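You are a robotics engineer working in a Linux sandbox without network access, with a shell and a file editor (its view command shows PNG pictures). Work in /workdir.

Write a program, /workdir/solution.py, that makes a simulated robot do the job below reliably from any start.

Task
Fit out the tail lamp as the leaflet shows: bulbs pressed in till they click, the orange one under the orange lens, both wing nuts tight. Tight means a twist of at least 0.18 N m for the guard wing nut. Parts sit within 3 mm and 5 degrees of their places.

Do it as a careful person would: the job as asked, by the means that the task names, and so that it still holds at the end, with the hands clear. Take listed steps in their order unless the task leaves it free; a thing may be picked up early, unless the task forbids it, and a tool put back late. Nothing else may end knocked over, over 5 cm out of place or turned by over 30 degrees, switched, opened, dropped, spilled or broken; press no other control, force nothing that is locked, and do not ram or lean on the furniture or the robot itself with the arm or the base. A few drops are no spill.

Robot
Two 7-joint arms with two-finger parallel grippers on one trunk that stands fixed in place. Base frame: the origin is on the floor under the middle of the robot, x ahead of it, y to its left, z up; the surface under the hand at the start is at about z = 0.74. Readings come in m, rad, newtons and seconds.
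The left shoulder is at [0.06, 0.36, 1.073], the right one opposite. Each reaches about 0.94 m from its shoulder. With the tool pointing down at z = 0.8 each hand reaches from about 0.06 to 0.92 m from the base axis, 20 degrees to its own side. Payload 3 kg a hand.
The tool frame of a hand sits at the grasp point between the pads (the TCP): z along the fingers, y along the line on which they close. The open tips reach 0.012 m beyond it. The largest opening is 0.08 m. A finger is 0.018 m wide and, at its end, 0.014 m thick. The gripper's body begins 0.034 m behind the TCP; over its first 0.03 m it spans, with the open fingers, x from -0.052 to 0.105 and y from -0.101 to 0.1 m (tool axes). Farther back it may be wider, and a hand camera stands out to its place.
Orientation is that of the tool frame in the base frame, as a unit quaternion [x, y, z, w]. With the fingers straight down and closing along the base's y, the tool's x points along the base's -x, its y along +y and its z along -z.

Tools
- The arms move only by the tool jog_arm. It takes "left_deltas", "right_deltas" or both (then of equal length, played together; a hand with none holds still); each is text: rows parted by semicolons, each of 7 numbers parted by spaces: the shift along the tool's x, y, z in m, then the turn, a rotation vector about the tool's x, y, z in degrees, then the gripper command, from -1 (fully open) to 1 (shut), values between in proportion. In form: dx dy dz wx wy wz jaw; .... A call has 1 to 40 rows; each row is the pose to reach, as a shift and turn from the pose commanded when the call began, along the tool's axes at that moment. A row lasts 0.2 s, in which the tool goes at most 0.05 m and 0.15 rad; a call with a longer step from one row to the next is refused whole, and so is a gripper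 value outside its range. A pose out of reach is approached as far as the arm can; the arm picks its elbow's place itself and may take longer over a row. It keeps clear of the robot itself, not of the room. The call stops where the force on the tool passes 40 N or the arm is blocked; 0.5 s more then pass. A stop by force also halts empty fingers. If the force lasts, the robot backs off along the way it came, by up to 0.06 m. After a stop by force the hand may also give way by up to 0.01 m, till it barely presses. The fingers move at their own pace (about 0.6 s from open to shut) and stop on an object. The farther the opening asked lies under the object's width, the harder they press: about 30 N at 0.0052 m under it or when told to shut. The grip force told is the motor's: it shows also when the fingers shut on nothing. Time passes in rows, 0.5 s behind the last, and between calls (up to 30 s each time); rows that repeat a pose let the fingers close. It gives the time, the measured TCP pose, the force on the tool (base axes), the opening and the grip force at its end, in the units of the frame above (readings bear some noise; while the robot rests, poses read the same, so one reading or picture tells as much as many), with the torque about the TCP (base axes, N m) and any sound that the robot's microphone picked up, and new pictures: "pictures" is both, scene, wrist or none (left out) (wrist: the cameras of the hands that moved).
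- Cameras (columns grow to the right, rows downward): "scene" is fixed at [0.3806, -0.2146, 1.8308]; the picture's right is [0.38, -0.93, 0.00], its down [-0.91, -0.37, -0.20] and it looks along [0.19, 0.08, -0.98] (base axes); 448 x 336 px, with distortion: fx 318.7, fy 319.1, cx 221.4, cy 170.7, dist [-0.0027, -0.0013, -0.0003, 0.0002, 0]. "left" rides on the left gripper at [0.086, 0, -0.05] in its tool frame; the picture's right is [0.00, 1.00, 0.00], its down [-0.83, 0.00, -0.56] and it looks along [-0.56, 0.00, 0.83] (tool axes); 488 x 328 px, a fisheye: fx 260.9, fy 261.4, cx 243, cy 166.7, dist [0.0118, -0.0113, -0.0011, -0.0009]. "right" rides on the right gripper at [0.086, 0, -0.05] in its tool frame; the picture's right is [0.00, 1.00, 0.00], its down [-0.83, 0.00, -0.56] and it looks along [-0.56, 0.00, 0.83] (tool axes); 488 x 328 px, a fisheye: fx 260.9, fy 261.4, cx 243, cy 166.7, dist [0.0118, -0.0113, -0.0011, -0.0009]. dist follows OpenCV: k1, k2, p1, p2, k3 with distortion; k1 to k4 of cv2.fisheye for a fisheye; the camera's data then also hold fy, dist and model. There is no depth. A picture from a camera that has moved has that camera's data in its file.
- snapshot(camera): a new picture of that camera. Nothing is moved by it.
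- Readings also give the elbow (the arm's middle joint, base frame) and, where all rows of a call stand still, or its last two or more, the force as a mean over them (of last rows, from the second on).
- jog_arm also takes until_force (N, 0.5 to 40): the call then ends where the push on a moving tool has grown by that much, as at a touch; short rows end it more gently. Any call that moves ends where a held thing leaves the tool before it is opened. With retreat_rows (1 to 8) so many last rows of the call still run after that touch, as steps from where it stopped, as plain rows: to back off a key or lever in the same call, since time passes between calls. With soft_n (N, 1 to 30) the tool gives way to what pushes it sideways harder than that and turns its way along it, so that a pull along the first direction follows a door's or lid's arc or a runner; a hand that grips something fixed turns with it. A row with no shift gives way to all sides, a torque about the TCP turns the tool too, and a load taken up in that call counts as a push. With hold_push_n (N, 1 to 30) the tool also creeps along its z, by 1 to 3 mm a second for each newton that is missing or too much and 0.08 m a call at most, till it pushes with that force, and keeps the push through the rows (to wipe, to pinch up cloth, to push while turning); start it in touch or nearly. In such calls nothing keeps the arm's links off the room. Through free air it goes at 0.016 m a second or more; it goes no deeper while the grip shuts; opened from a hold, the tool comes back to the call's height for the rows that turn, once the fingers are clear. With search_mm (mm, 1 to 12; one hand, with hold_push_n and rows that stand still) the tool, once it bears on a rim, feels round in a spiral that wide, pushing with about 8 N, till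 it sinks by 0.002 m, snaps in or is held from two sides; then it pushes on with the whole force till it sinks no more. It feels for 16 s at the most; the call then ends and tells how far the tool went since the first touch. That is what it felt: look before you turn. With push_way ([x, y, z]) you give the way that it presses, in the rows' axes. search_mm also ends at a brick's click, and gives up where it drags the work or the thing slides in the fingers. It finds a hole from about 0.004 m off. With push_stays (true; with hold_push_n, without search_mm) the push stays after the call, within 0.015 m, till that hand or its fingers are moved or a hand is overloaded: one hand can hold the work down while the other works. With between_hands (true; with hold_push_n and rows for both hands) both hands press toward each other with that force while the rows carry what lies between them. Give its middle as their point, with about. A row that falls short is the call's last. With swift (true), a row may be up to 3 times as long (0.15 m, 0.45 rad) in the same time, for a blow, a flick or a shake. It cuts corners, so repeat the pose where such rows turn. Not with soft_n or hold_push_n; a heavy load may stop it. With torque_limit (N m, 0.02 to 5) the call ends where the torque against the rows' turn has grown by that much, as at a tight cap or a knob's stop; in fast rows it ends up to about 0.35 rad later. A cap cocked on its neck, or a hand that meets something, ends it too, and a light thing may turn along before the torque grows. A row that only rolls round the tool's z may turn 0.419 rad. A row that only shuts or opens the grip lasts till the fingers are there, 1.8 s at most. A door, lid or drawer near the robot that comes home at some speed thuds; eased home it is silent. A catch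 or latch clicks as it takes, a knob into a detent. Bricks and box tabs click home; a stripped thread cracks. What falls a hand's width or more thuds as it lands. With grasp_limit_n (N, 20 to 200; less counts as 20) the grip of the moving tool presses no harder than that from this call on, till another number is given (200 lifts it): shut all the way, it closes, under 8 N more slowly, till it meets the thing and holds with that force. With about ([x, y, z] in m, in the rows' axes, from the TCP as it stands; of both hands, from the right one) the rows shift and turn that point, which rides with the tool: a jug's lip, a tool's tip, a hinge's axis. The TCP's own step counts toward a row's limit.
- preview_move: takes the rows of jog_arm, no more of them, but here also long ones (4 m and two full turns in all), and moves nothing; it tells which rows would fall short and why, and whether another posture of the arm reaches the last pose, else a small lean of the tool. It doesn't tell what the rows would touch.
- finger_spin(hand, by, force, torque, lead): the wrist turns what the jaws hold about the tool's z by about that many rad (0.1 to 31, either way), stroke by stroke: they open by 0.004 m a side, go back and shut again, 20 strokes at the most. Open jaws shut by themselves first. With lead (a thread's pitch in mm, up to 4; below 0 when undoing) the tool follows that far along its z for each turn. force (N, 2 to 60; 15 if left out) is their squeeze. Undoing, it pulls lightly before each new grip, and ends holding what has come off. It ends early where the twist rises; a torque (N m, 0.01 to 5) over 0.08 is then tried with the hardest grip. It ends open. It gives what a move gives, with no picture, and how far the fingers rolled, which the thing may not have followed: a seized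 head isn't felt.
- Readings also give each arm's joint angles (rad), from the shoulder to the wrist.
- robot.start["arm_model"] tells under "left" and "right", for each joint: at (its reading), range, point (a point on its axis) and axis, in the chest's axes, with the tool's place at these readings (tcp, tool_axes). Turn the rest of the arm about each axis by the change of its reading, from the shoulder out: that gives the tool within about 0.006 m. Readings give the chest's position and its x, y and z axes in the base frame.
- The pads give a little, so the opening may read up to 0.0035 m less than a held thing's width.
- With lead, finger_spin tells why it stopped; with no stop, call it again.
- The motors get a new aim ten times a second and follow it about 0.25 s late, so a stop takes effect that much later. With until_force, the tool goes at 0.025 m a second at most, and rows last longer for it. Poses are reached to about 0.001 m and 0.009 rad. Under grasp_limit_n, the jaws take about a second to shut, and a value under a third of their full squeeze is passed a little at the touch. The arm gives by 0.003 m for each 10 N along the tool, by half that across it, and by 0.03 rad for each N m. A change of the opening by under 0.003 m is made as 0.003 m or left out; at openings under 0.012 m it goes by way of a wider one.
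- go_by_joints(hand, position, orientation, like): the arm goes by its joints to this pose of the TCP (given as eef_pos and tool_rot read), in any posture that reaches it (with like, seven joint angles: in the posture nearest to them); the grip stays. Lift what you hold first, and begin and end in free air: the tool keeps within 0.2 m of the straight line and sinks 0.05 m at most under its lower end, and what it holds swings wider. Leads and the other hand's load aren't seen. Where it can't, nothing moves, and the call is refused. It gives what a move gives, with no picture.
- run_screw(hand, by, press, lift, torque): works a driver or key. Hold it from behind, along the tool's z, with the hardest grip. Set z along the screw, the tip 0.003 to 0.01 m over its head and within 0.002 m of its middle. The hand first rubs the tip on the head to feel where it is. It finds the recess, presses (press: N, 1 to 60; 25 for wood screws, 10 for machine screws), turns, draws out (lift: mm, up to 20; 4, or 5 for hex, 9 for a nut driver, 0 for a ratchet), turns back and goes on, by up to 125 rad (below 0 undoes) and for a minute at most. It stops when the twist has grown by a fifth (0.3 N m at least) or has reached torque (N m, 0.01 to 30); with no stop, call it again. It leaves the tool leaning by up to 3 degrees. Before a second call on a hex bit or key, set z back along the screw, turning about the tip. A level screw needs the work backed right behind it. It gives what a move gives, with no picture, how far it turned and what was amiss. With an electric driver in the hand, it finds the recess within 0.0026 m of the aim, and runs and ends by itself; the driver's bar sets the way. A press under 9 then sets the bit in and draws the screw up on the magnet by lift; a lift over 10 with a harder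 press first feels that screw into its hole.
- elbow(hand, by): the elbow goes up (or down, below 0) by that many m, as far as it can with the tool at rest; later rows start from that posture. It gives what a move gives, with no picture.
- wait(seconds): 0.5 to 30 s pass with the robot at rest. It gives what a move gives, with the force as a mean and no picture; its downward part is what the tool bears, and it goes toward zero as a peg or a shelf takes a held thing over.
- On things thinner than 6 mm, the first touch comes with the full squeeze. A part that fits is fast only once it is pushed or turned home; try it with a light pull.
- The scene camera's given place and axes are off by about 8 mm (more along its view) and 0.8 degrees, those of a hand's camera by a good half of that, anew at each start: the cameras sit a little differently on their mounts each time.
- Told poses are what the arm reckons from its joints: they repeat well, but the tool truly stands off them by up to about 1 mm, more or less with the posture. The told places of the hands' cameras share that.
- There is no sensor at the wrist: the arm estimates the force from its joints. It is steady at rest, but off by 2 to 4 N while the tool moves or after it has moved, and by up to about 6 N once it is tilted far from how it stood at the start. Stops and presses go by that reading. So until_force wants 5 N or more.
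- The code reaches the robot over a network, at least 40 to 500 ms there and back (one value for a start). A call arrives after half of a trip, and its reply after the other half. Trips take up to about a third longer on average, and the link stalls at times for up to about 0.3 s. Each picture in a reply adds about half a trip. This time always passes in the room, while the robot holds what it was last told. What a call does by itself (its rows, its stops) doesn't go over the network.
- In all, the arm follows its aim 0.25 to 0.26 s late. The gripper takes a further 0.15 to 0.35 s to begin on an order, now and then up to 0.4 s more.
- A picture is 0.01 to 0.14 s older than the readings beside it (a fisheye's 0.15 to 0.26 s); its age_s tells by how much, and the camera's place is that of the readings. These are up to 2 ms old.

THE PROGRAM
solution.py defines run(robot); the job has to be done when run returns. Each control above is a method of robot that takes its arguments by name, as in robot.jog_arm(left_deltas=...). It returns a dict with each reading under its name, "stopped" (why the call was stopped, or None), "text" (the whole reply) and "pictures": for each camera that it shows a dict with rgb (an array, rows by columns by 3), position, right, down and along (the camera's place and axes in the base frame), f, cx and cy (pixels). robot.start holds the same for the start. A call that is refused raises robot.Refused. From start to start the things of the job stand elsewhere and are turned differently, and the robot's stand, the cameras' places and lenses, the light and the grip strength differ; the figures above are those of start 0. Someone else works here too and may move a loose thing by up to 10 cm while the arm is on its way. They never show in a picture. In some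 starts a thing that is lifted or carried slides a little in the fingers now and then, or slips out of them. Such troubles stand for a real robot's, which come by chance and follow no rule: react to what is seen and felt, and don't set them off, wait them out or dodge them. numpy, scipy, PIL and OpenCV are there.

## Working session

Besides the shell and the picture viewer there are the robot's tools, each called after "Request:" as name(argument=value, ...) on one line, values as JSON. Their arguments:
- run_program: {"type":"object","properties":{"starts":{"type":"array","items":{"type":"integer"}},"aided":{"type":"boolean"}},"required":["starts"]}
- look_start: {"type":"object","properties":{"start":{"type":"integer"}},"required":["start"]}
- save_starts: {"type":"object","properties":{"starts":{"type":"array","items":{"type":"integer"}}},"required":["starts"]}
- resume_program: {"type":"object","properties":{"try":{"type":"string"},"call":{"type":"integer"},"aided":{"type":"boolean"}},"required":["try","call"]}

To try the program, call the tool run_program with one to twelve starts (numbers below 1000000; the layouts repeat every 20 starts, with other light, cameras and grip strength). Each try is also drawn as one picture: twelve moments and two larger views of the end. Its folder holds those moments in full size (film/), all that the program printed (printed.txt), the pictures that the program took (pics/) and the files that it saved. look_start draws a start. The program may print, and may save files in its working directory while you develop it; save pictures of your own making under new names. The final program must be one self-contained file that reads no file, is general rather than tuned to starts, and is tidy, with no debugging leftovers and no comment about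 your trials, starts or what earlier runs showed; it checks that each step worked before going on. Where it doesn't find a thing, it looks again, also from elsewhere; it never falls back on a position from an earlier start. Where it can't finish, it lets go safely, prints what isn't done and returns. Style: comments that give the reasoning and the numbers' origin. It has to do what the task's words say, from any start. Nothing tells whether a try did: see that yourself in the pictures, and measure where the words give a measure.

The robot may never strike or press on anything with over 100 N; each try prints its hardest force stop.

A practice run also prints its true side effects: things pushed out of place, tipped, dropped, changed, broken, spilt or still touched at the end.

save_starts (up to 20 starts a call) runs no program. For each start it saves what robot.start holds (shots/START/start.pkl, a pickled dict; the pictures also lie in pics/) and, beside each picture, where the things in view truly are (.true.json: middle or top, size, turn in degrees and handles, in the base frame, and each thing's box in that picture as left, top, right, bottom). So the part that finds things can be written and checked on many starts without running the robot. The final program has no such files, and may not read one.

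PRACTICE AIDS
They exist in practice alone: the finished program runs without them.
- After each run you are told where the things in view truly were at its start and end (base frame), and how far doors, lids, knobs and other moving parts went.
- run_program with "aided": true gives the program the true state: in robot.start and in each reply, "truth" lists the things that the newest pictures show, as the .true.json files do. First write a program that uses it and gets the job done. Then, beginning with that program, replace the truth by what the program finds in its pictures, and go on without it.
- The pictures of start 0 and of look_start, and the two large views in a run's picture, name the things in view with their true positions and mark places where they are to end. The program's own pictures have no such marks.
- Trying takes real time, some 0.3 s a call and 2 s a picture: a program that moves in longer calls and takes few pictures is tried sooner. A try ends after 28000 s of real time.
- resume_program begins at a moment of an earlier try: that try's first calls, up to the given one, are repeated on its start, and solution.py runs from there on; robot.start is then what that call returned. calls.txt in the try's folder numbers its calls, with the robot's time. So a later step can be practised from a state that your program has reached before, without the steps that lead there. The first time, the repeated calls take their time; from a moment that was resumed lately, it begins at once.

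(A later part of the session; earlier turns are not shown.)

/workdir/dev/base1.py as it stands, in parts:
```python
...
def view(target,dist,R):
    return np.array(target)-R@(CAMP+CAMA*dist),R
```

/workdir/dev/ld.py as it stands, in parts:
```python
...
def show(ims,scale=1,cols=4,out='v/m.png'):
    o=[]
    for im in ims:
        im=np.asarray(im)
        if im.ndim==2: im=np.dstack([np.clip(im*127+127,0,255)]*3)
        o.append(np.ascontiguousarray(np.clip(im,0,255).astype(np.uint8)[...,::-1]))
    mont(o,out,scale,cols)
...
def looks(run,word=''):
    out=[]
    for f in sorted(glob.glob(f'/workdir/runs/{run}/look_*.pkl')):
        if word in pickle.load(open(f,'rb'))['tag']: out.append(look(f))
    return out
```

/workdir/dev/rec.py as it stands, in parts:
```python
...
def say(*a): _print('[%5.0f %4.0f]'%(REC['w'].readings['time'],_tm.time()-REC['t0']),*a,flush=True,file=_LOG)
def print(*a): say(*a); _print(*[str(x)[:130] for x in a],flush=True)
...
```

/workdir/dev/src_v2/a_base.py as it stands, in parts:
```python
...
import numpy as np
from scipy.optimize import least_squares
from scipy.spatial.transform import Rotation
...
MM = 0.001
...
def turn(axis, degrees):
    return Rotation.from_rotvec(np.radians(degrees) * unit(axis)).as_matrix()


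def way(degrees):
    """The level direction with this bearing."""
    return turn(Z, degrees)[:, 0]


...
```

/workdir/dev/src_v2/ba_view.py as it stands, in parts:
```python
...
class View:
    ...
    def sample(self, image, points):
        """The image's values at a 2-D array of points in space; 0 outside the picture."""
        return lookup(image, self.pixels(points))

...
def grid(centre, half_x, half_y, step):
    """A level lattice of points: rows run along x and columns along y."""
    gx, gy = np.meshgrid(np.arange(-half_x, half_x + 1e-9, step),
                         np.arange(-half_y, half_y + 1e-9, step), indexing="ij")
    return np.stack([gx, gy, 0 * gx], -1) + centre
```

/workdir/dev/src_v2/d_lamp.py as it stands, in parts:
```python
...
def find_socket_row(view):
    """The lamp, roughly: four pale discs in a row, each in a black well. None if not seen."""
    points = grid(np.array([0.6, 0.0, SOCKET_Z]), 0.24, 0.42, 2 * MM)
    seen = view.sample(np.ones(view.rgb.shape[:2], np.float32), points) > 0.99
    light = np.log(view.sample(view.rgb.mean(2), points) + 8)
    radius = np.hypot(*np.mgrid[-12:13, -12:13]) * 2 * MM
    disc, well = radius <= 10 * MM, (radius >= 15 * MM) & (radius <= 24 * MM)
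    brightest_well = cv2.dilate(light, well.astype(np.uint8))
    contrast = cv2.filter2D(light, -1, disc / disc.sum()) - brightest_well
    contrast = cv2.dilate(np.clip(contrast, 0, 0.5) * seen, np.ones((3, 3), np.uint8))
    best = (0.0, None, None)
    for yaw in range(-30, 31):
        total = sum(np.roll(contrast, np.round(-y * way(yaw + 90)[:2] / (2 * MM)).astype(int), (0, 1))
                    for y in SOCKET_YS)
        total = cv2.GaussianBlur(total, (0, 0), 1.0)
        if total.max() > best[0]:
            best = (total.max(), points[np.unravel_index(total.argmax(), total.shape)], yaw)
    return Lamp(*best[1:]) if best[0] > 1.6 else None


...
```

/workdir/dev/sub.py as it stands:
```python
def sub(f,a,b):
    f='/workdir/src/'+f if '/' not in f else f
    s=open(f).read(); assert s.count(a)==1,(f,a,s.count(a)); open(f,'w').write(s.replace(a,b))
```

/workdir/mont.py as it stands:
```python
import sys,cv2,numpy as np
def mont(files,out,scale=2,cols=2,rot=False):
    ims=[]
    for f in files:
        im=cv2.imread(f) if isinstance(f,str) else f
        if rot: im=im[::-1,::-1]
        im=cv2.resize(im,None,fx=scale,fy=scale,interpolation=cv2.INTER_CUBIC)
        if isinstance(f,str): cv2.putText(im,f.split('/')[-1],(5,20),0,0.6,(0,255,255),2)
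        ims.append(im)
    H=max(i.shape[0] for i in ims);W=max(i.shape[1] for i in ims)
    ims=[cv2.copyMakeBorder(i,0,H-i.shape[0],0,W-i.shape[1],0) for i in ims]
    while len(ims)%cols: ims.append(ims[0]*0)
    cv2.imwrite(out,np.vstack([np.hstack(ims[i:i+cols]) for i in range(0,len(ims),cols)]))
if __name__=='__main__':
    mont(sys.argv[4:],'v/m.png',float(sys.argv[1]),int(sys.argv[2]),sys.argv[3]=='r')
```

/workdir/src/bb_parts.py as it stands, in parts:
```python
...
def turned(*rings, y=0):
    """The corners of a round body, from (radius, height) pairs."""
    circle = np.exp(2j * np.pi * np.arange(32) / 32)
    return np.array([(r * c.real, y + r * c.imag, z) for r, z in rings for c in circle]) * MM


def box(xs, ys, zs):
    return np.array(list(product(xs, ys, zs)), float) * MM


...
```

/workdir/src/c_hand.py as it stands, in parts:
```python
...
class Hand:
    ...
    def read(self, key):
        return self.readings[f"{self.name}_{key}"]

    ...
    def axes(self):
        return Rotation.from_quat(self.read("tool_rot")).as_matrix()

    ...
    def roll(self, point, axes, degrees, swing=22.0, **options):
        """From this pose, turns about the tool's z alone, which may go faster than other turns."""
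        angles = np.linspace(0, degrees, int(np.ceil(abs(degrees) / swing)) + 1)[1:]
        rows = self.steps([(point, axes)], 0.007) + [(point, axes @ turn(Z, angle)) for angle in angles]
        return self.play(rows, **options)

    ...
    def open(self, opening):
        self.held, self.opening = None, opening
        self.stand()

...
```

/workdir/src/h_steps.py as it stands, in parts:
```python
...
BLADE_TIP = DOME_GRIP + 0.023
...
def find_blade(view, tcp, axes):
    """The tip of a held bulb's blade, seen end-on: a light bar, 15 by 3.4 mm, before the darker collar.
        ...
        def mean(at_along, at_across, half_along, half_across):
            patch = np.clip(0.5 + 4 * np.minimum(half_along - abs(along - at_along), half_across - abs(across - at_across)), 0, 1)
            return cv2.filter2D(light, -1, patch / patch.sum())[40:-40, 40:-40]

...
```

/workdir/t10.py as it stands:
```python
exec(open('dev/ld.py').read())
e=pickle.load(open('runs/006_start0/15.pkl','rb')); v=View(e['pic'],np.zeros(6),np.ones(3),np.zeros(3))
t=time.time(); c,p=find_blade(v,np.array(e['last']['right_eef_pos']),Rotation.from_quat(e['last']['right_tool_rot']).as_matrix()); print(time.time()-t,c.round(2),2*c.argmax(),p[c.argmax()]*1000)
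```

```bash
cd /workdir && cat src/h_steps.py src/z_run.py; cat dev/rec.py dev/ld.py dev/build.sh dev/sub.py
```

```text
# ------------------------------------------------------------------------------------------------
# The steps of the leaflet
# ------------------------------------------------------------------------------------------------

# A lying bulb can't be taken by its dome, so it is handed over, with the hands meeting in a V.
GIVING = frame(np.array([0, 1, -1]), np.array([0, -1, -1]))
TAKING = frame(np.array([0, -1, -1]), np.array([0, 1, -1]))
DOME_GRIP = 0.0165  # from the bulb's middle to the TCP of the hand that plugs it in
BLADE_TIP = DOME_GRIP + 0.023

SPANNER = 0.009  # fingers this far apart pass the stud and push a nut's wings round
SPANNER_PLAY = 18  # degrees that the fingers turn before they meet the wings
NUT_GRIP = 0.013  # from the nut's middle up to the TCP


def find_blade(view, tcp, axes):
    """The tip of a held bulb's blade, seen end-on: a light bar, 15 by 3.4 mm, before the darker collar.

    Gives the contrast for each turn (0 to 178 degrees) and where in the tool frame it is best.
    """
    step = 0.25 * MM
    plane = grid(BLADE_TIP * Z, 0.018, 0.018, step)
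    light = np.log(view.sample(view.rgb.mean(2), tcp + plane @ axes.T) + 4)
    u, v = np.mgrid[-40:41, -40:41] * step / MM
    contrasts, places = [], []
    for angle in np.radians(np.arange(0, 180, 2)):
        along, across = u * np.cos(angle) + v * np.sin(angle), v * np.cos(angle) - u * np.sin(angle)

        def mean(at_along, at_across, half_along, half_across):
            patch = np.clip(0.5 + 4 * np.minimum(half_along - abs(along - at_along), half_across - abs(across - at_across)), 0, 1)
            return cv2.filter2D(light, -1, patch / patch.sum())[40:-40, 40:-40]

        bar = mean(0, 0, 7.2, 1.5)
        flanks = np.maximum(mean(0, 2.7, 6.5, 0.8), mean(0, -2.7, 6.5, 0.8))
        ends = np.maximum(mean(8.1, 0, 0.5, 1.5), mean(-8.1, 0, 0.5, 1.5))
        contrast = bar - 0.75 * flanks - 0.25 * ends
        contrasts.append(contrast.max())
        places.append(plane[40:-40, 40:-40][np.unravel_index(contrast.argmax(), contrast.shape)])
    return np.array(contrasts), np.array(places)


class Fitter(Worker):
    def fit_bulb(self):
        self.fetch(BULBS, [self.left])
        self.hand_over()
        for _ in range(3):
            self.measure_blade()
            if self.plug_in():
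                return
        raise Trouble("the bulb would not go into its socket")

    def meeting_place(self):
        """Over the lane, and high enough for the left camera to get under the bulb."""
        return np.array([self.bench.lamp.at(LANE_X + 0.02, 0, 0)[0], 0.0, 0.96])

    def hand_over(self):
        left, right = self.hands
        self.travel(left, (self.meeting_place(), GIVING))
        left.home_in((self.meeting_place(), GIVING))
        bulb = left.held.placed(left.tcp, left.axes)
        grasp = Grasp(bulb.at(DOME_GRIP * Z), TAKING, 0.036, 0.019)
        right.opening = grasp.opening
        right.move(grasp.backed_off(0.13), grasp.backed_off(0.035))
        right.home_in(grasp.backed_off(0.035))
        if right.feel(grasp.pose, stride=0.005) > 3 * MM:
            raise Trouble("the hands met before the bulb could be handed over")
        right.shut(40)
        if abs(right.width - grasp.width) > grasp.slack:
            raise Trouble(f"the right hand's grip on the bulb reads {right.width / MM:.1f} mm")
        right.held = Part(bulb.kind, DOME_GRIP * Z, turn(X, 180))
        left.open(0.05)
        left.shift(GIVING @ [0.03, 0, -0.03])

    def measure_blade(self):
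        """Finds how the blade stands in the right hand.

        The two pictures are half a turn of that hand apart, so that the errors of the other arm
        and its camera cancel.
        """
        left, right = self.hands
        tcp = self.meeting_place() - 0.02 * TAKING[:, 2]
        end_on = sighting(tcp + BLADE_TIP * TAKING[:, 2], 0.085, turn(X, -56) @ GIVING)
        aside = end_on[0] + [0, 0.08, 0.02], end_on[1]
        if np.linalg.norm(right.tcp - tcp) > 0.02:
            self.travel(right, (tcp, TAKING))
            left.move(aside)
        right.move((tcp, TAKING))
        left.opening = 0.08
        left.move(end_on)
        found = []
        for start, by in ((0, -90), (-90, 180)):
            right.roll(tcp, TAKING @ turn(Z, start), by)
            right.stand()
            found.append(find_blade(left.look(), right.tcp, right.axes))
        left.move(aside)
        best = np.argmax(found[0][0] + found[1][0])
        tip = (found[0][1][best] + found[1][1][best]) / 2
        right.held = Part(right.held.kind, tip - 0.023 * Z, turn(Z, 2 * best) @ turn(X, 180))
        return found

    def plug_in(self):
        """Tells whether the bulb clicked home; if its blade missed the slot, it is still held."""
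        hand = self.right
        seat, placing = self.bench.seat(hand.held.kind), self.placing(hand, hand.held, hand.width)
        if not placing:
            raise Trouble("the hand has no room at the socket")
        hand.heard = ""
        self.lower(hand, placing.pose, beyond=0.006)
        hand.stand(10, hold_push_n=15, search_mm=3)
        if "snap" not in hand.heard and hand.tcp[2] > placing.tcp[2] - 2 * MM:
            hand.shift(0.04 * Z)
            return False
        if "snap" not in hand.heard:
            hand.stand(10, hold_push_n=30)
        self.let_go(hand, 0.007)
        self.bench.fitted.append(seat)
        if "snap" not in hand.heard:
            self.press_home(hand, seat)
        return True

    def press_home(self, hand, seat):
        """Presses on the dome with the shut fingers, as hard as the robot may."""
        on_top = seat.at((0.023 + FINGERTIP) * Z), tool(hand.easy_yaw(seat.centre))
        hand.shut(25)
        self.lower(hand, on_top, beyond=0.0)
        hand.feel((on_top[0] - 0.02 * Z, on_top[1]), force=36, stride=0.001)
        proud = hand.tcp[2] - on_top[0][2]
        hand.shift(0.04 * Z)
        if "snap" not in hand.heard and abs(proud) > 1.5 * MM:
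            self.bench.fitted.remove(seat)
            raise Trouble(f"the {seat.kind.name} did not click home")

    def check_hold(self, hand):
        """Looks at the held part, which may have slid between the pads or turned about their axis."""
        part = hand.held.placed(hand.tcp, hand.axes)
        seen = refine(part, [self.look(hand)], (0.008, 0.0003, 0.008, 0.5, 15, 0.5), hand.axes)
        if seen.match > GOOD_MATCH:
            hand.held = seen.within(hand.tcp, hand.axes)
        return seen

    def set_in(self, kinds):
        """Fits a bowl, a lens or the guard, none of which needs force."""
        hand = self.fetch(kinds, self.hands)
        seat = self.bench.seat(hand.held.kind)
        for look in (True, False):
            placing = self.placing(hand, hand.held, hand.width)
            if not placing:
                raise Trouble(f"the hand has no room to set the {seat.kind.name} in")
            if look:
                self.travel(hand, (placing.tcp + 0.04 * Z, placing.axes))
                self.check_hold(hand)
        start = 0.025 if seat.kind is GUARD else 0.015  # the guard meets the studs 17 mm over its seat
        proud = self.lower(hand, placing.pose, 0.0 if seat.kind is BOWL else 2 * MM, start)
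        for _ in range(3):
            if proud > 2.5 * MM:
                hand.stand(3, hold_push_n=6, search_mm=3)
                proud = hand.tcp[2] - placing.tcp[2]
        if proud > 2.5 * MM:
            raise Trouble(f"the {seat.kind.name} stays {proud / MM:.0f} mm over its seat")
        self.let_go(hand)
        self.confirm(hand, seat)

    def confirm(self, hand, seat):
        seen = refine(seat, [self.look(hand)], (0.005, 0.005, 0.005, 10, 10, 3))
        self.bench.fitted.append(seat)
        return seen

    def start_nut(self):
        """Sets a nut on its stud and gives it the first half turn."""
        seat = self.bench.seat(NUT)
        hand = self.nut_hand(seat)
        for _ in range(5):
            stands = any(p.kind is NUT and p.tilt < 15 for p in self.bench.loose)
            holder = self.fetch((NUT,), [hand] if stands else self.hands)
            upright = holder.held.axes[2, 2] < -0.9
            if upright and holder is hand:
                break
            # At 52 degrees the hand just clears the table, and the nut tips onto its base when let go.
            self.lay_down(holder, hand, 0 if upright else 52)
        else:
            raise Trouble("the wing nut would not stand up")
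        axes = tool(hand.easy_yaw(seat.centre) + 90)
        on_tip = seat.at(0.0145 * Z)
        self.travel(hand, (on_tip + 0.04 * Z, axes))
        self.check_hold(hand)
        tcp = on_tip - axes @ hand.held.centre
        self.lower(hand, (tcp, axes), beyond=0.006, start=0.01)
        for _ in range(3):
            hand.stand(3, hold_push_n=6, search_mm=2.5)
            sunk = tcp[2] - hand.tcp[2]
            if sunk > 0.006:
                break
        if not 0.006 < sunk < 0.012:  # it slides 8.5 mm down the stud before its thread meets
            raise Trouble("the wing nut did not go onto its stud")
        hand.roll(hand.tcp, axes, 180, swing=15, hold_push_n=5)
        nut = hand.held.placed(hand.tcp, hand.axes)
        hand.open(SPANNER)
        hand.shift(0.02 * Z)
        self.bench.fitted.append(Part(NUT, at_height(seat.centre, nut.centre[2]), nut.axes))

    def nut_hand(self, nut):
        return self.left if nut.centre[1] > self.bench.lamp.middle[1] else self.right

    def tighten_nut(self):
        """Turns the nut last started, half a turn to a stroke, with the open fingers as a spanner.

        The thread's pitch is 1 mm. The nut first meets the guard about 65 degrees before the whole
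        lamp would turn with it, so near there the strokes are cut into thirds of that.
        """
        nut = self.bench.fitted[-1]
        hand, seat_z = self.nut_hand(nut), SEATS[NUT][1]
        easy = hand.easy_yaw(nut.centre)
        first = tool(easy + 99 + wrap(bearing(nut.axes[:, 0]) - easy - 99, 180) * 1)
        hand.opening = SPANNER
        self.travel(hand, (nut.centre + (NUT_GRIP + 0.012) * Z, hand.axes))
        for _ in range(20):
            point = nut.centre + NUT_GRIP * Z
            turned_by = hand.lean_and_yaw(point, hand.axes)[1] - hand.lean_and_yaw(point, first)[1]
            hand.roll(point + 0.012 * Z, hand.axes, turned_by)
            if hand.feel((point, first), force=10) > 3 * MM:
                raise Trouble("the fingers did not get down beside the nut's wings")
            stops = np.linspace(0, 180 + SPANNER_PLAY, 2 if nut.centre[2] - seat_z > 2 * MM else 7)
            for start, end in zip(stops, stops[1:]):
                hand.roll(point, first @ turn(Z, start), end - start)
                if hand.read("finger_force") > 4:
                    return self.finish_nut(hand, point, first @ turn(Z, end))
            hand.roll(point, first @ turn(Z, stops[-1]), -SPANNER_PLAY)
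            nut.centre[2] = max(nut.centre[2] - 0.5 * MM, seat_z)
        raise Trouble("the wing nut does not get tight")

    def finish_nut(self, hand, point, axes):
        """The wings pry the fingers apart with a lever of 18 mm, so 18 N in the grip is over 0.3 N m."""
        for _ in range(10):
            if hand.read("finger_force") >= 18:
                break
            hand.roll(point, axes, 4)
            hand.stand()
            axes = axes @ turn(Z, 4)
        tight = hand.read("finger_force") >= 14
        hand.roll(point, axes, -SPANNER_PLAY - 4)
        hand.shift(0.03 * Z)
        if not tight:
            raise Trouble("the wing nut does not get tight")

    def recover(self):
        """Frees both hands after a trouble, and looks at the bench anew."""
        self.rounds += 1
        for hand in sorted(self.hands, key=lambda h: h.held is not None):
            if hand.held:
                hand.shift(0.03 * Z)
                self.lay_down(hand, hand, 45 if hand.held.kind in BULBS and abs(hand.held.axes[2, 2]) > 0.7 else 0)
            elif hand.tcp[2] < 0.99:
                self.let_go(hand)
        if self.bench:
            self.survey()

    def attempt(self, step, *arguments):
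        for last in (False, False, False, True):
            try:
                return step(*arguments)
            except Trouble as trouble:
                print(f"Trouble: {trouble}.")
                self.recover()
                if last:
                    raise


def run(robot):
    fitter = Fitter(robot)
    steps = [("finding the lamp", fitter.find_lamp), ("finding the parts", fitter.survey)]
    steps += [(f"bulb {n}", fitter.fit_bulb) for n in (1, 2, 3, 4)]
    steps += [(f"bowl {n}", fitter.set_in, (BOWL,)) for n in (1, 2, 3, 4)]
    steps += [(f"lens {n}", fitter.set_in, LENSES) for n in (1, 2, 3, 4)]
    steps += [("guard", fitter.set_in, (GUARD,))]
    for side in ("left", "right"):
        steps += [(f"starting the {side} nut", fitter.start_nut), (f"tightening the {side} nut", fitter.tighten_nut)]
    try:
        while steps:
            fitter.attempt(*steps[0][1:])
            steps.pop(0)
        for hand in fitter.hands:
            fitter.park(hand)
        print("The lamp is fitted out.")
    except Trouble as trouble:
        print(f"Stopped, since {trouble}. Not done: {', '.join(step[0] for step in steps)}.")
# ---- dev recorder
import pickle as _pk, time as _tm
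np.set_printoptions(precision=4, suppress=True, linewidth=200)
REC=dict(n=0,truth=[],t0=_tm.time(),w=None,tag='',quiet=False)
_NAMES={'clear bulb':'clear bulb','orange bulb':'orange bulb','bowl':'reflector bowl','wing nut':'guard wing nut','guard':'lamp guard'}
_print=print; _LOG=open('log.txt','w'); _JL=open('joints.txt','w')
def say(*a): _print('[%5.0f %4.0f]'%(REC['w'].readings['time'],_tm.time()-REC['t0']),*a,flush=True,file=_LOG)
def print(*a): say(*a); _print(*[str(x)[:130] for x in a],flush=True)
def true_of(part):
    ts=[t for t in REC['truth'] if t['name']==_NAMES.get(part.kind.name,part.kind.name)]
    return min(ts,key=lambda t:np.linalg.norm(part.centre-t['centre'])) if ts else None
def cmp(part):
    t=true_of(part)
    return '%s at %s tilt %.0f m%.2f'%(part.kind.name,part.centre,part.tilt,part.match)+(' | err %s true tilt %s yaw %s'%(np.round((part.centre-t['centre'])*1000,1),t['tilt'],t['yaw']) if t else '')
class _Robot:
    def __init__(s,r): s.r=r; s.Refused=r.Refused; s.start=r.start; s.calls=0
    def __getattr__(s,k):
        f=getattr(s.r,k)
        def g(**kw):
            s.calls+=1; out=f(**kw)
            if k=='snapshot':
                REC['truth']=out.get('truth') or []; w=REC['w']; h=w.left if kw['camera']=='left' else w.right
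                import inspect as _in
                tag='/'.join(fr.function for fr in _in.stack()[2:6])
                _pk.dump(dict(pic=out['pictures'][kw['camera']],truth=REC['truth'],tag=tag,state=state(w),hand=h.name),open('look_%04d.pkl'%s.calls,'wb'))
            elif k=='jog_arm':
                w=REC['w']
                for h in ('left','right'):
                    if h+'_deltas' in kw: _print(s.calls,'%.0f'%out['time'],h[0],len(kw[h+'_deltas'].split(';')),np.array(out[h+'_eef_pos']).round(3),'j',np.degrees(out[h+'_joint angles']).round(),'el',np.array(out[h+'_elbow']).round(2),[l[:200] for l in out['text'].split('\n') if l.split(':')[0] not in out and 'joints allow' not in l and l.strip()],file=_JL,flush=True)
                if w.bench:
                    g=out['right_elbow'][1]-w.bench.lamp.middle[1]
                    if g<REC.get('elbow',-0.42)-0.005: REC['elbow']=g; say('   elbow y rel %.3f'%g,'call',s.calls)
                if out.get('heard'): say('   heard',out['heard'],'call',s.calls)
                st=out['stopped'] or ''
                if st and not any(x in st for x in ('changed by as much','sank and bears')): say('   stopped:',st[:150],'call',s.calls)
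            return out
        return g
def _p(p): return None if p is None else (KINDS.index(p.kind),p.centre,p.axes)
def state(w):
    b=w.bench
    return dict(hands={h.name:dict(tcp=h.tcp,axes=h.axes,width=h.width,opening=h.opening,mount=h.mount,dark_grey=h.dark_grey,bias=h.bias,held=_p(h.held)) for h in w.hands},
        lamp=b and (b.lamp.middle,b.lamp.yaw),loose=b and [_p(p) for p in b.loose],fitted=b and [_p(p) for p in b.fitted],rounds=w.rounds)
def restore(w,st):
    P=lambda p: p and Part(KINDS[p[0]],p[1],p[2])
    for h in w.hands:
        for k in ('opening','mount','dark_grey','bias'): setattr(h,k,st['hands'][h.name][k])
        h.held=P(st['hands'][h.name]['held'])
    w.bench=Bench(Lamp(*st['lamp'])); w.bench.loose=[P(p) for p in st['loose']]; w.bench.fitted=[P(p) for p in st['fitted']]; w.rounds=st['rounds']
_init=Worker.__init__
def _i(s,robot):
    REC['w']=s; REC['t0']=_tm.time(); REC['robot']=_Robot(robot); _init(s,REC['robot'])
Worker.__init__=_i
def wrap_log(cls,name,before=None,after=None):
    f=getattr(cls,name)
    def g(s,*a,**k):
        if before: before(s,*a,**k)
        out=f(s,*a,**k)
        if after: after(s,out,*a,**k)
        return out
    setattr(cls,name,g)
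wrap_log(Worker,'find_lamp',after=lambda s,o:say('lamp',s.bench.lamp.middle,round(s.bench.lamp.yaw,2),'bias',s.left.bias*1000))
wrap_log(Worker,'survey',after=lambda s,o:say('survey missing',[(k.name,s.bench.missing(k)) for k in KINDS if s.bench.missing(k)],'call',REC['robot'].calls))
wrap_log(Worker,'inspect',after=lambda s,o,h,p:say('  inspect',h.name,[cmp(q) for q in o if q.kind is p.kind] or 'LOST '+cmp(p)))
wrap_log(Worker,'pick',before=lambda s,h,p,g:say('  pick',h.name,p.kind.name,'call',REC['robot'].calls,'tcp',g.tcp,'lean %.0f open %.0f w %.0f cost %.1f feel %.0f'%(angle_between(g.axes[:,2],-Z),g.opening*1e3,g.width*1e3,g.cost,g.feel*1e3)))
wrap_log(Hand,'shut',after=lambda s,o,f:say('    shut',s.name,s.width,s.read('finger_force'),'z %.4f'%s.tcp[2],'F',s.read('contact_force')))
wrap_log(Worker,'lower',after=lambda s,o,h,p,*a,**k:say('    lowered',h.name,'over %.1f'%(o*1000),'xy err',np.round((h.tcp-p[0])[:2]*1000,1),'at',p[0]))

def calls(): return REC['robot'].calls
def _save(s,name): _pk.dump(state(s),open('state_%04d.pkl'%calls(),'wb')); say('==',name,'call',calls())
wrap_log(Fitter,'attempt',before=lambda s,st,*a:_save(s,st.__name__+' '+' '.join(k.name for x in a for k in x[:1])))
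wrap_log(Fitter,'recover',before=lambda s:say('RECOVER call',calls()))
def _blade(s,f):
    b=np.argmax(f[0][0]+f[1][0]); say('    blade',2*b,[(int(2*x[0].argmax()),round(float(x[0].max()),2),np.round(x[1][b][:2]*1000,1).tolist()) for x in f],cmp(s.right.held.placed(s.right.tcp,s.right.axes)).split('|')[-1])
wrap_log(Fitter,'measure_blade',after=_blade)
def _hold(s,h): REC['prior']=h.held
wrap_log(Fitter,'check_hold',before=_hold,after=lambda s,o,h:say('    hold moved',np.round((o.within(h.tcp,h.axes).centre-REC['prior'].centre)*1000,1),'%.1f deg'%angle_between(o.within(h.tcp,h.axes).axes[:,2],REC['prior'].axes[:,2]),cmp(o)))
wrap_log(Fitter,'confirm',after=lambda s,o,h,seat:say('    confirm off',np.round((o.centre-seat.centre)*1000,1),cmp(o)))
wrap_log(Hand,'stand',after=lambda s,o,*a,**k:k.get('hold_push_n') and say('    push',k,'tcp',s.tcp,'F',s.read('contact_force'),'w',s.width))
wrap_log(Fitter,'finish_nut',before=lambda s,h,p,a:say('    finish at z',h.tcp[2],'ff',h.read('finger_force'),'w',h.width,'Tz',h.read('wrist_torque')[2]))
def _roll(s,o,p,a,d,*x,**k):
    if s.opening==SPANNER and d>0: say('      roll %.0f z %.4f ff %s w %s Tz %s'%(d,s.tcp[2],s.read('finger_force'),s.width,s.read('wrist_torque')[2]))
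wrap_log(Hand,'roll',after=_roll)

def guarded(f):
    def g(robot):
        try: f(robot)
        except Exception as e:
            import traceback; say(traceback.format_exc()); _print('CRASH',repr(e)[:150],[fr.name for fr in traceback.extract_tb(e.__traceback__) if fr.name!='g'])
    return g
import pickle,glob,sys,time,numpy as np
sys.path.insert(0,'/workdir')
from mont import mont
np.set_printoptions(precision=3,suppress=True,linewidth=200)
for _f in sorted(glob.glob('/workdir/src/*.py')): exec(compile(open(_f).read(),_f,'exec'))
RUNS=['018_start%d'%s for s in (2,3,4,6,7,9,10,11,16,17,18,19)]+['017_start%d'%s for s in (1,5,12,15)]
def load(run,mask=True):
    D=pickle.load(open(f'/workdir/runs/{run}/data.pkl','rb'))
    for hand in ('left','right'):
        m,H,yaw=D['info'][hand]; es=[e for e in D['log'] if e['hand']==hand]
        for e in es: e['view']=View(e['pic'],m,np.ones(3),np.zeros(3))
        P=np.concatenate([grid(at_height(H,0.79)+y*way(yaw+90),0.03,0.006,0.002) for y in (-0.084,0,0.084)])
        x=np.concatenate([e['view'].sample(e['view'].rgb,P).reshape(-1,3) for e in es if e['tag']=='cal']); x=x[x.min(1)>1]
        w=x[(x[:,1]<np.percentile(x[:,1],80))].mean(0); D['grey_'+hand]=w
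        for e in es:
            e['view'].calibrate(m,w)
            if mask: e['view'].hide([b.grown(0.002).placed(e['tcp'],e['axes']) for b in finger_blocks(e['width'])+BODY_BLOCKS[:1]])
    return D
def show(ims,scale=1,cols=4,out='v/m.png'):
    o=[]
    for im in ims:
        im=np.asarray(im)
        if im.ndim==2: im=np.dstack([np.clip(im*127+127,0,255)]*3)
        o.append(np.ascontiguousarray(np.clip(im,0,255).astype(np.uint8)[...,::-1]))
    mont(o,out,scale,cols)
def alltruth(D):
    out=[]
    for e in D['log']:
        for t in e['truth'] or []:
            if not any(o['name']==t['name'] and np.linalg.norm(np.subtract(o['centre'],t['centre']))<0.01 for o in out): out.append(t)
    return out
def crop(v,im,c,half=48):
    uv=v.pixels(np.array(c)); return cv2.getRectSubPix(np.asarray(im,np.float32),(2*half,2*half),(float(uv[0]),float(uv[1])))
def overlay(v,parts,c=None,half=48,k=3,im=None):
    im=v.rgb*1.25 if im is None else np.dstack([im*127+127]*3)
    if c is None: o=np.zeros(2); big=im
    else:
        o=np.round(v.pixels(np.array(c)))-half; big=cv2.getRectSubPix(im.astype(np.float32),(2*half,2*half),(float(o[0]+half-0.5),float(o[1]+half-0.5)))
    big=np.clip(cv2.resize(big,None,fx=k,fy=k,interpolation=cv2.INTER_CUBIC),0,255).astype(np.uint8)
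    for p in parts:
        for u in (v.pixels(p.outline(v)[0])-o+0.5)*k-0.5: cv2.circle(big,tuple(int(x) for x in np.round(u)),1 if k>1 else 0,(0,255,255),-1)
    return big
KIND={'clear bulb':CLEAR_BULB,'orange bulb':ORANGE_BULB,'reflector bowl':BOWL,'guard wing nut':NUT,'red lens':RED_LENS,'orange lens':ORANGE_LENS,'white lens':WHITE_LENS,'lamp guard':GUARD}
def closeups(D,word):
    es=[e for e in D['log'] if e['tag'][0]=='close' and word in e['tag'][1]]
    return [(es[i]['tag'][1],np.array(es[i]['tag'][2]),[es[i]['view'],es[i+1]['view']],es[i]) for i in range(0,len(es),2)]
class FakeHand(Hand):
    def __init__(s,name,st):
        s.name=name; s.side=1 if name=='left' else -1; s.shoulder=np.array([0.06,0.36*s.side,1.073]); s.st=st
        s.opening=st['opening']; s.mount=st['mount']; s.dark_grey=st['dark_grey']; s.bias=st['bias']; s.held=_P(st['held'])
    tcp=property(lambda s:s.st['tcp']); axes=property(lambda s:s.st['axes']); width=property(lambda s:s.st['width'])
def _P(p): return p and Part(KINDS[p[0]],p[1],p[2])
def look(f):
    e=pickle.load(open(f,'rb')); st=e['state']; hs={n:FakeHand(n,st['hands'][n]) for n in ('left','right')}
    h=hs[e['hand']]; o=hs['left' if e['hand']=='right' else 'right']
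    v=View(e['pic'],h.mount,h.dark_grey,h.bias); v.hide([b.grown(2*MM) for b in h.blocks[:7]]); v.hide([b.grown(0.01) for b in o.blocks])
    e['view']=v; e['h']=h; e['o']=o; e['file']=f
    if st['lamp']:
        b=Bench(Lamp(*st['lamp'])); b.loose=[_P(p) for p in st['loose']]; b.fitted=[_P(p) for p in st['fitted']]; e['bench']=b
    return e
def looks(run,word=''):
    out=[]
    for f in sorted(glob.glob(f'/workdir/runs/{run}/look_*.pkl')):
        if word in pickle.load(open(f,'rb'))['tag']: out.append(look(f))
    return out
#!/bin/sh
# usage: dev/build.sh [extra dev files]; builds solution.py
cd /workdir
if [ $# -eq 0 ]; then cat src/*.py > solution.py; else cat src/*.py dev/rec.py "$@" > solution.py; fi
python3 -c "compile(open('solution.py').read(),'s','exec')" && wc -l solution.py
def sub(f,a,b):
    f='/workdir/src/'+f if '/' not in f else f
    s=open(f).read(); assert s.count(a)==1,(f,a,s.count(a)); open(f,'w').write(s.replace(a,b))
```

```bash
cd /workdir && ls runs | tail -20; ls runs/020_start1; cat dev/t10.py; cat dev/e2.py; cat dev/e3.py; grep truth runs/020_start*/printed.txt runs/020_start*/log.txt | cut -c1-250
```

```text
018_start11
018_start16
018_start17
018_start18
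018_start19
018_start2
018_start3
018_start4
018_start6
018_start7
018_start9
019_start0
019_start3
020_start1
020_start10
020_start17
020_start2
020_start4
020_start7
021_start1
calls.txt
film
film.png
look_0003.pkl
look_0006.pkl
look_0008.pkl
look_0010.pkl
look_0012.pkl
look_0015.pkl
look_0017.pkl
look_0019.pkl
look_0021.pkl
look_0023.pkl
look_0025.pkl
look_0027.pkl
look_0029.pkl
look_0031.pkl
look_0034.pkl
look_0036.pkl
look_0038.pkl
look_0041.pkl
look_0043.pkl
look_0049.pkl
look_0069.pkl
look_0072.pkl
look_0076.pkl
look_0083.pkl
pics
printed.txt
solution.py
state_0000.pkl
state_0023.pkl
state_0038.pkl
state_0083.pkl
def run(robot):
    w=Fitter(robot); w.attempt(w.find_lamp); w.attempt(w.survey); R=w.right
    def one():
        w.fetch(BULBS,[w.left]); w.hand_over(); w.measure_blade()
        w.travel(R,(at_height(w.meeting_place(),0.85),DOWN)); w.look(R); say('   truth',cmp(R.held.placed(R.tcp,R.axes)),R.tcp)
        w.lay_down(R,R,45); p=w.bench.loose.pop(); w.bench.fitted.append(Part(p.kind,at_height(p.centre,0.75),turn(Y,90))); w.look(R); say('   lies',cmp(p))
    for n in range(2): w.attempt(one)
@guarded
def run(robot):
    w=Fitter(robot); R=w.right; say(robot.start['text'])
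    goal=(np.array([0.42,-0.49,1.0]),DOWN)
    rows=R.steps([goal]); say(robot.preview_move(**R.deltas(rows))['text'])
    for i in range(0,len(rows),3):
        R.play(rows[i:i+3]); say(i,R.tcp-rows[min(i+2,len(rows)-1)][0],R.lean_and_yaw(R.tcp,R.axes))
runs/020_start1/printed.txt:[  126  129]    truth clear bulb at [0.4929 0.0005 0.8337] tilt 0 m0.00 | err [-2.1  0.5  0.7] true tilt 0 yaw -1.0 [0.4934 0.0002 0.8502]
runs/020_start10/printed.txt:[  138  147]    truth clear bulb at [ 0.4995 -0.0071  0.8337] tilt 0 m0.00 | err [ 5.5 -6.1  1.7] true tilt 2 yaw 21.0 [ 0.494  -0.0005  0.8502]
runs/020_start17/printed.txt:[  130  138]    truth clear bulb at [0.5418 0.0001 0.8337] tilt 0 m0.00 | err [-0.2 -0.9  2.7] true tilt 0 yaw 79.0 [0.5427 0.0002 0.8502]
runs/020_start2/printed.txt:[  210  218]    truth clear bulb at [ 0.4432 -0.0007  0.8326] tilt 0 m0.00 | err [ 1.2 -1.7 -0.4] true tilt 0 yaw 7.0 [0.443  0.0003 0.8491]
runs/020_start4/printed.txt:[  117  127]    truth orange bulb at [0.4428 0.0006 0.8336] tilt 0 m0.00 | err [-0.2 -0.4  0.6] true tilt 0 yaw -2.0 [0.4431 0.0007 0.8501]cat: dev/t10.py: No such file or directory
grep: runs/020_start*/log.txt: No such file or directory
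```

View /workdir/start0/pics/000_scene.png

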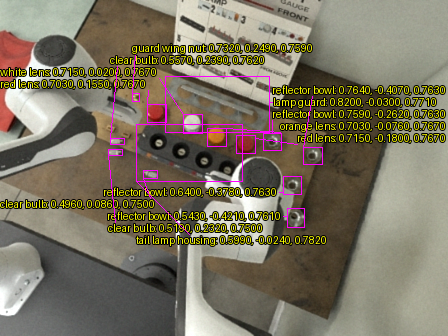

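```bash
cd /workdir && cat t10.py; cat > t10.py <<'E'
exec(open('dev/ld.py').read())
ims=[]
for s in (1,2,4,10,17):
    for e in looks(f'020_start{s}','measure_blade'):
        R=e['o']; v=e['view']
        plane=grid(BLADE_TIP*Z,0.018,0.018,0.15*MM)
        im=v.sample(v.rgb,R.tcp+plane@R.axes.T)
        im=im*(200/np.percentile(im,99))
        im=np.ascontiguousarray(im); cv2.drawMarker(im,(120,120),(0,255,0),cv2.MARKER_CROSS,6)
        ims.append(im); print(s,e['file'][-8:])
show(ims,1,4)
E
python3 t10.py
```

```text
exec(open('dev/ld.py').read())
e=pickle.load(open('runs/006_start0/15.pkl','rb')); v=View(e['pic'],np.zeros(6),np.ones(3),np.zeros(3))
t=time.time(); c,p=find_blade(v,np.array(e['last']['right_eef_pos']),Rotation.from_quat(e['last']['right_tool_rot']).as_matrix()); print(time.time()-t,c.round(2),2*c.argmax(),p[c.argmax()]*1000)
1 0069.pkl
1 0072.pkl
2 0105.pkl
2 0108.pkl
4 0065.pkl
4 0068.pkl
10 0065.pkl
10 0068.pkl
17 0065.pkl
17 0068.pkl
```

View /workdir/v/m.png

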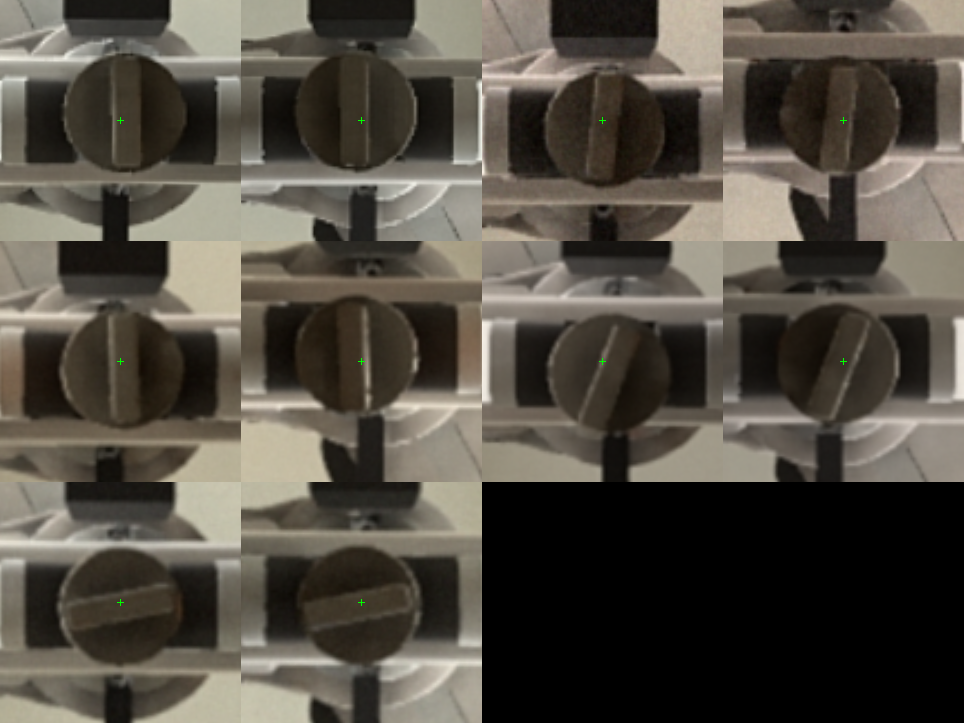

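```bash
cd /workdir && python3 - <<'E'
s=open('src/h_steps.py').read()
a=s.index('def find_blade'); b=s.index('class Fitter')
new='''def find_blade(view, tcp, axes):
    """The tip of a held bulb's blade, seen end-on: a light bar, 15 by 3.4 mm, before the darker collar.

    Gives the bar's contrast for each turn from 0 to 179 degrees, and where in the tool frame it is best.
    """
    light = np.log(view.rgb.mean(2) + 4)

    def sampled(points):
        return view.sample(light, tcp + points.reshape(len(points), -1, 3) @ axes.T).reshape(points.shape[:-1])

    # The collar's end, 10 mm in radius and 10.5 mm behind the tip, stands out against the gripper.
    middles = grid((BLADE_TIP - 0.0105) * Z, 0.008, 0.005, 0.2 * MM).reshape(-1, 1, 3)
    spokes = np.array([way(b) for b in range(0, 360, 6)])
    rim = sampled(middles + 0.0108 * spokes) - sampled(middles + 0.0092 * spokes)
    middle = middles[np.minimum(rim, 0.6).mean(1).argmax(), 0] + 0.0105 * Z
    offsets = np.arange(-40, 41) * 0.1 * MM
    strip = grid(np.zeros(3), 0.0055, offsets[-1], 0.1 * MM)[::5]
    profiles = sampled(np.array([middle + strip @ turn(Z, angle).T for angle in range(180)])).mean(1)
    bar, flank = uniform_filter1d(profiles, 29), uniform_filter1d(profiles, 9)
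    contrast = bar[:, 28:-28] - (flank[:, 4:-52] + flank[:, 52:-4]) / 2  # the flanks lie 2.4 mm to each side
    aside = offsets[28:-28][contrast.argmax(1)]
    return contrast.max(1), middle + aside[:, None] * np.array([way(angle + 90) for angle in range(180)])


'''
open('src/h_steps.py','w').write(s[:a]+new+s[b:])
exec(open('dev/sub.py').read())
sub('a_base.py','from scipy.optimize','from scipy.ndimage import uniform_filter1d\nfrom scipy.optimize')
sub('h_steps.py','turn(Z, 2 * best)','turn(Z, best)')
sub('d_lamp.py','radius >= 15 * MM','radius >= 19 * MM')
sub('dev/rec.py',"say('    blade',2*b,[(int(2*x[0].argmax())","say('    blade',b,[(int(x[0].argmax())")
E
cat > t10.py <<'E'
exec(open('dev/ld.py').read())
ims=[]
for s in (1,2,4,10,17):
    f=[]
    for e in looks(f'020_start{s}','measure_blade'):
        R=e['o']; v=e['view']
        plane=grid(BLADE_TIP*Z,0.018,0.018,0.15*MM)
        im=v.sample(v.rgb,R.tcp+plane@R.axes.T)
        im=im*(200/np.percentile(im,99))
        t=time.time(); c,p=find_blade(v,R.tcp,R.axes); b=c.argmax(); f.append((c,p))
        im=np.ascontiguousarray(im)
        for q in box((-7.5,7.5),(-1.7,1.7),(0,))@turn(Z,b).T+p[b]: cv2.circle(im,(int(round(120+q[1]/0.15e-3)),int(round(120+q[0]/0.15e-3))),2,(0,255,0),-1)
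        ims.append(im); print(s,b,c[b].round(2),p[b][:2]*1000,'second',np.roll(c,-b)[25:-25].max().round(2),round(time.time()-t,2))
    b=(f[0][0]+f[1][0]).argmax(); print('   ',b,(f[0][1][b]+f[1][1][b])[:2]*500)
show(ims,1,4)
E
python3 t10.py
```

```text
1 175 0.3 [-1.305  1.205] second 0.19 0.11
1 8 0.24 [-0.967 -1.812] second 0.14 0.1
    176 [-1.  -0.3]
2 175 0.37 [0.895 0.605] second 0.16 0.08
2 176 0.39 [-0.884  0.003] second 0.23 0.09
    176 [0.016 0.303]
4 12 0.31 [1.249 1.026] second 0.25 0.09
4 24 0.09 [-1.288 -1.904] second 0.05 0.1
    18 [ 0.1 -0.4]
10 163 0.3 [1.249 1.452] second 0.16 0.1
10 172 0.28 [ 0.697 -0.907] second 0.23 0.1
    171 [1.053 0.204]
17 90 0.23 [0.5 1.6] second 0.21 0.1
17 106 0.29 [ 0.408 -1.855] second 0.2 0.09
    105 [-0.031 -0.242]
```

View /workdir/v/m.png

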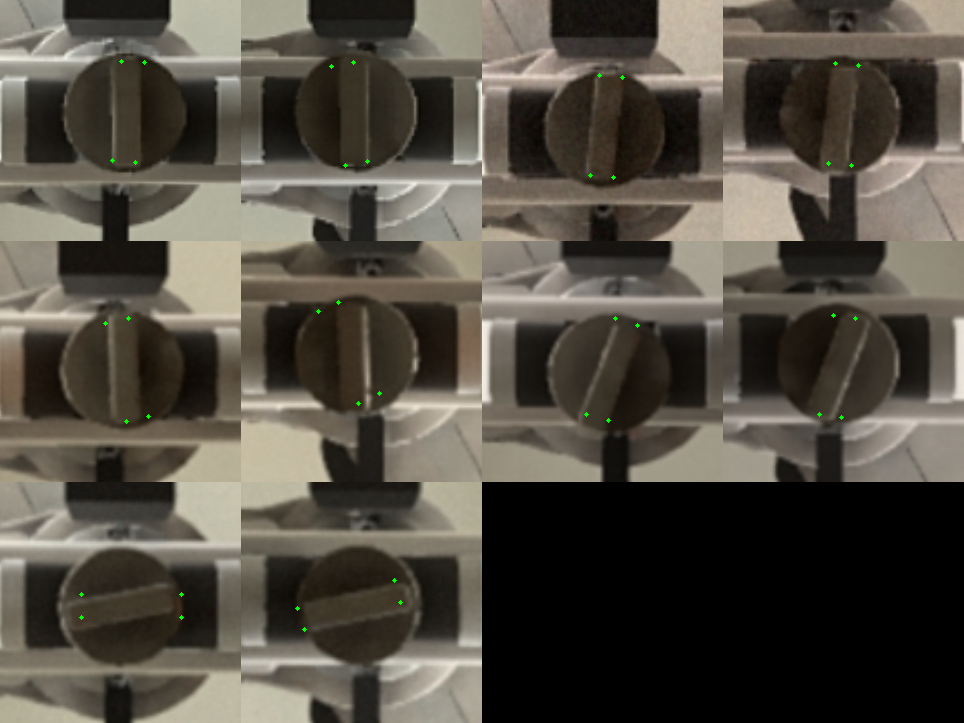

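```bash
cd /workdir && python3 - <<'E'
s=open('src/h_steps.py').read()
a=s.index('def find_blade'); b=s.index('class Fitter')
new='''def find_blade(view, tcp, axes):
    """A held bulb's blade, seen end-on as a light bar before the darker collar.

    Gives the blade's middle in the tool frame, and for each turn from 0 to 179 degrees how sharp
    the bar's long edges come out when the picture is summed that way.
    """
    light = np.log(view.rgb.mean(2) + 4)

    def sampled(points):
        return view.sample(light, tcp + points @ axes.T)

    # The collar's end, 10 mm in radius and 10.5 mm behind the tip, is darker than the gripper.
    middles = grid((BLADE_TIP - 0.0105) * Z, 0.008, 0.005, 0.2 * MM).reshape(-1, 1, 3)
    spokes = np.array([way(b) for b in range(0, 360, 6)])
    rim = sampled(middles + 0.0104 * spokes) - sampled(middles + 0.0096 * spokes)
    middle = middles[np.minimum(np.abs(rim), 0.5).mean(1).argmax(), 0] + 0.0105 * Z
    strip = grid(np.zeros(3), 0.006, 0.0035, 0.2 * MM)
    profiles = np.array([sampled(middle + strip @ turn(Z, angle).T).mean(0) for angle in range(180)])
    return middle, (np.diff(profiles) ** 2).sum(1)


'''
open('src/h_steps.py','w').write(s[:a]+new+s[b:])
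exec(open('dev/sub.py').read())
sub('a_base.py','from scipy.ndimage import uniform_filter1d\n','')
E
cat > t10.py <<'E'
exec(open('dev/ld.py').read())
ims=[]
for s in (1,2,4,10,17):
    f=[]
    for e in looks(f'020_start{s}','measure_blade'):
        R=e['o']; v=e['view']
        plane=grid(BLADE_TIP*Z,0.018,0.018,0.15*MM)
        im=v.sample(v.rgb,R.tcp+plane@R.axes.T)
        im=im*(200/np.percentile(im,99))
        t=time.time(); p,c=find_blade(v,R.tcp,R.axes); b=c.argmax(); f.append((c,p))
        im=np.ascontiguousarray(im)
        for q in np.vstack([box((-7.5,7.5),(-1.7,1.7),(0,))@turn(Z,b).T,turned((8.9,0))])+p: cv2.circle(im,(int(round(120+q[1]/0.15e-3)),int(round(120+q[0]/0.15e-3))),1,(0,255,0),-1)
        ims.append(im); print(s,b,c[b].round(3),p[:2]*1000,'second',np.roll(c,-b)[25:-25].max().round(3),round(time.time()-t,2))
    b=(f[0][0]+f[1][0]).argmax(); print('   ',b,(f[0][1]+f[1][1])[:2]*500)
show(ims,1,4)
E
python3 t10.py
```

```text
1 0 0.457 [-1.2  1.2] second 0.02 0.11
1 0 0.323 [-1.6 -1.4] second 0.017 0.09
    0 [-1.4 -0.1]
2 174 0.268 [0.8 0.4] second 0.02 0.08
2 173 0.297 [-0.  -0.6] second 0.026 0.08
    173 [ 0.4 -0.1]
4 2 0.298 [0.8 0.6] second 0.029 0.08
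4 2 0.444 [-0.4 -1.8] second 0.025 0.09
    2 [ 0.2 -0.6]
10 159 0.278 [1.8 0.6] second 0.028 0.09
10 159 0.387 [ 0.4 -1. ] second 0.033 0.09
    159 [ 1.1 -0.2]
17 101 0.195 [0.4 0.6] second 0.012 0.09
17 101 0.203 [ 0.6 -1. ] second 0.018 0.08
    101 [ 0.5 -0.2]
```

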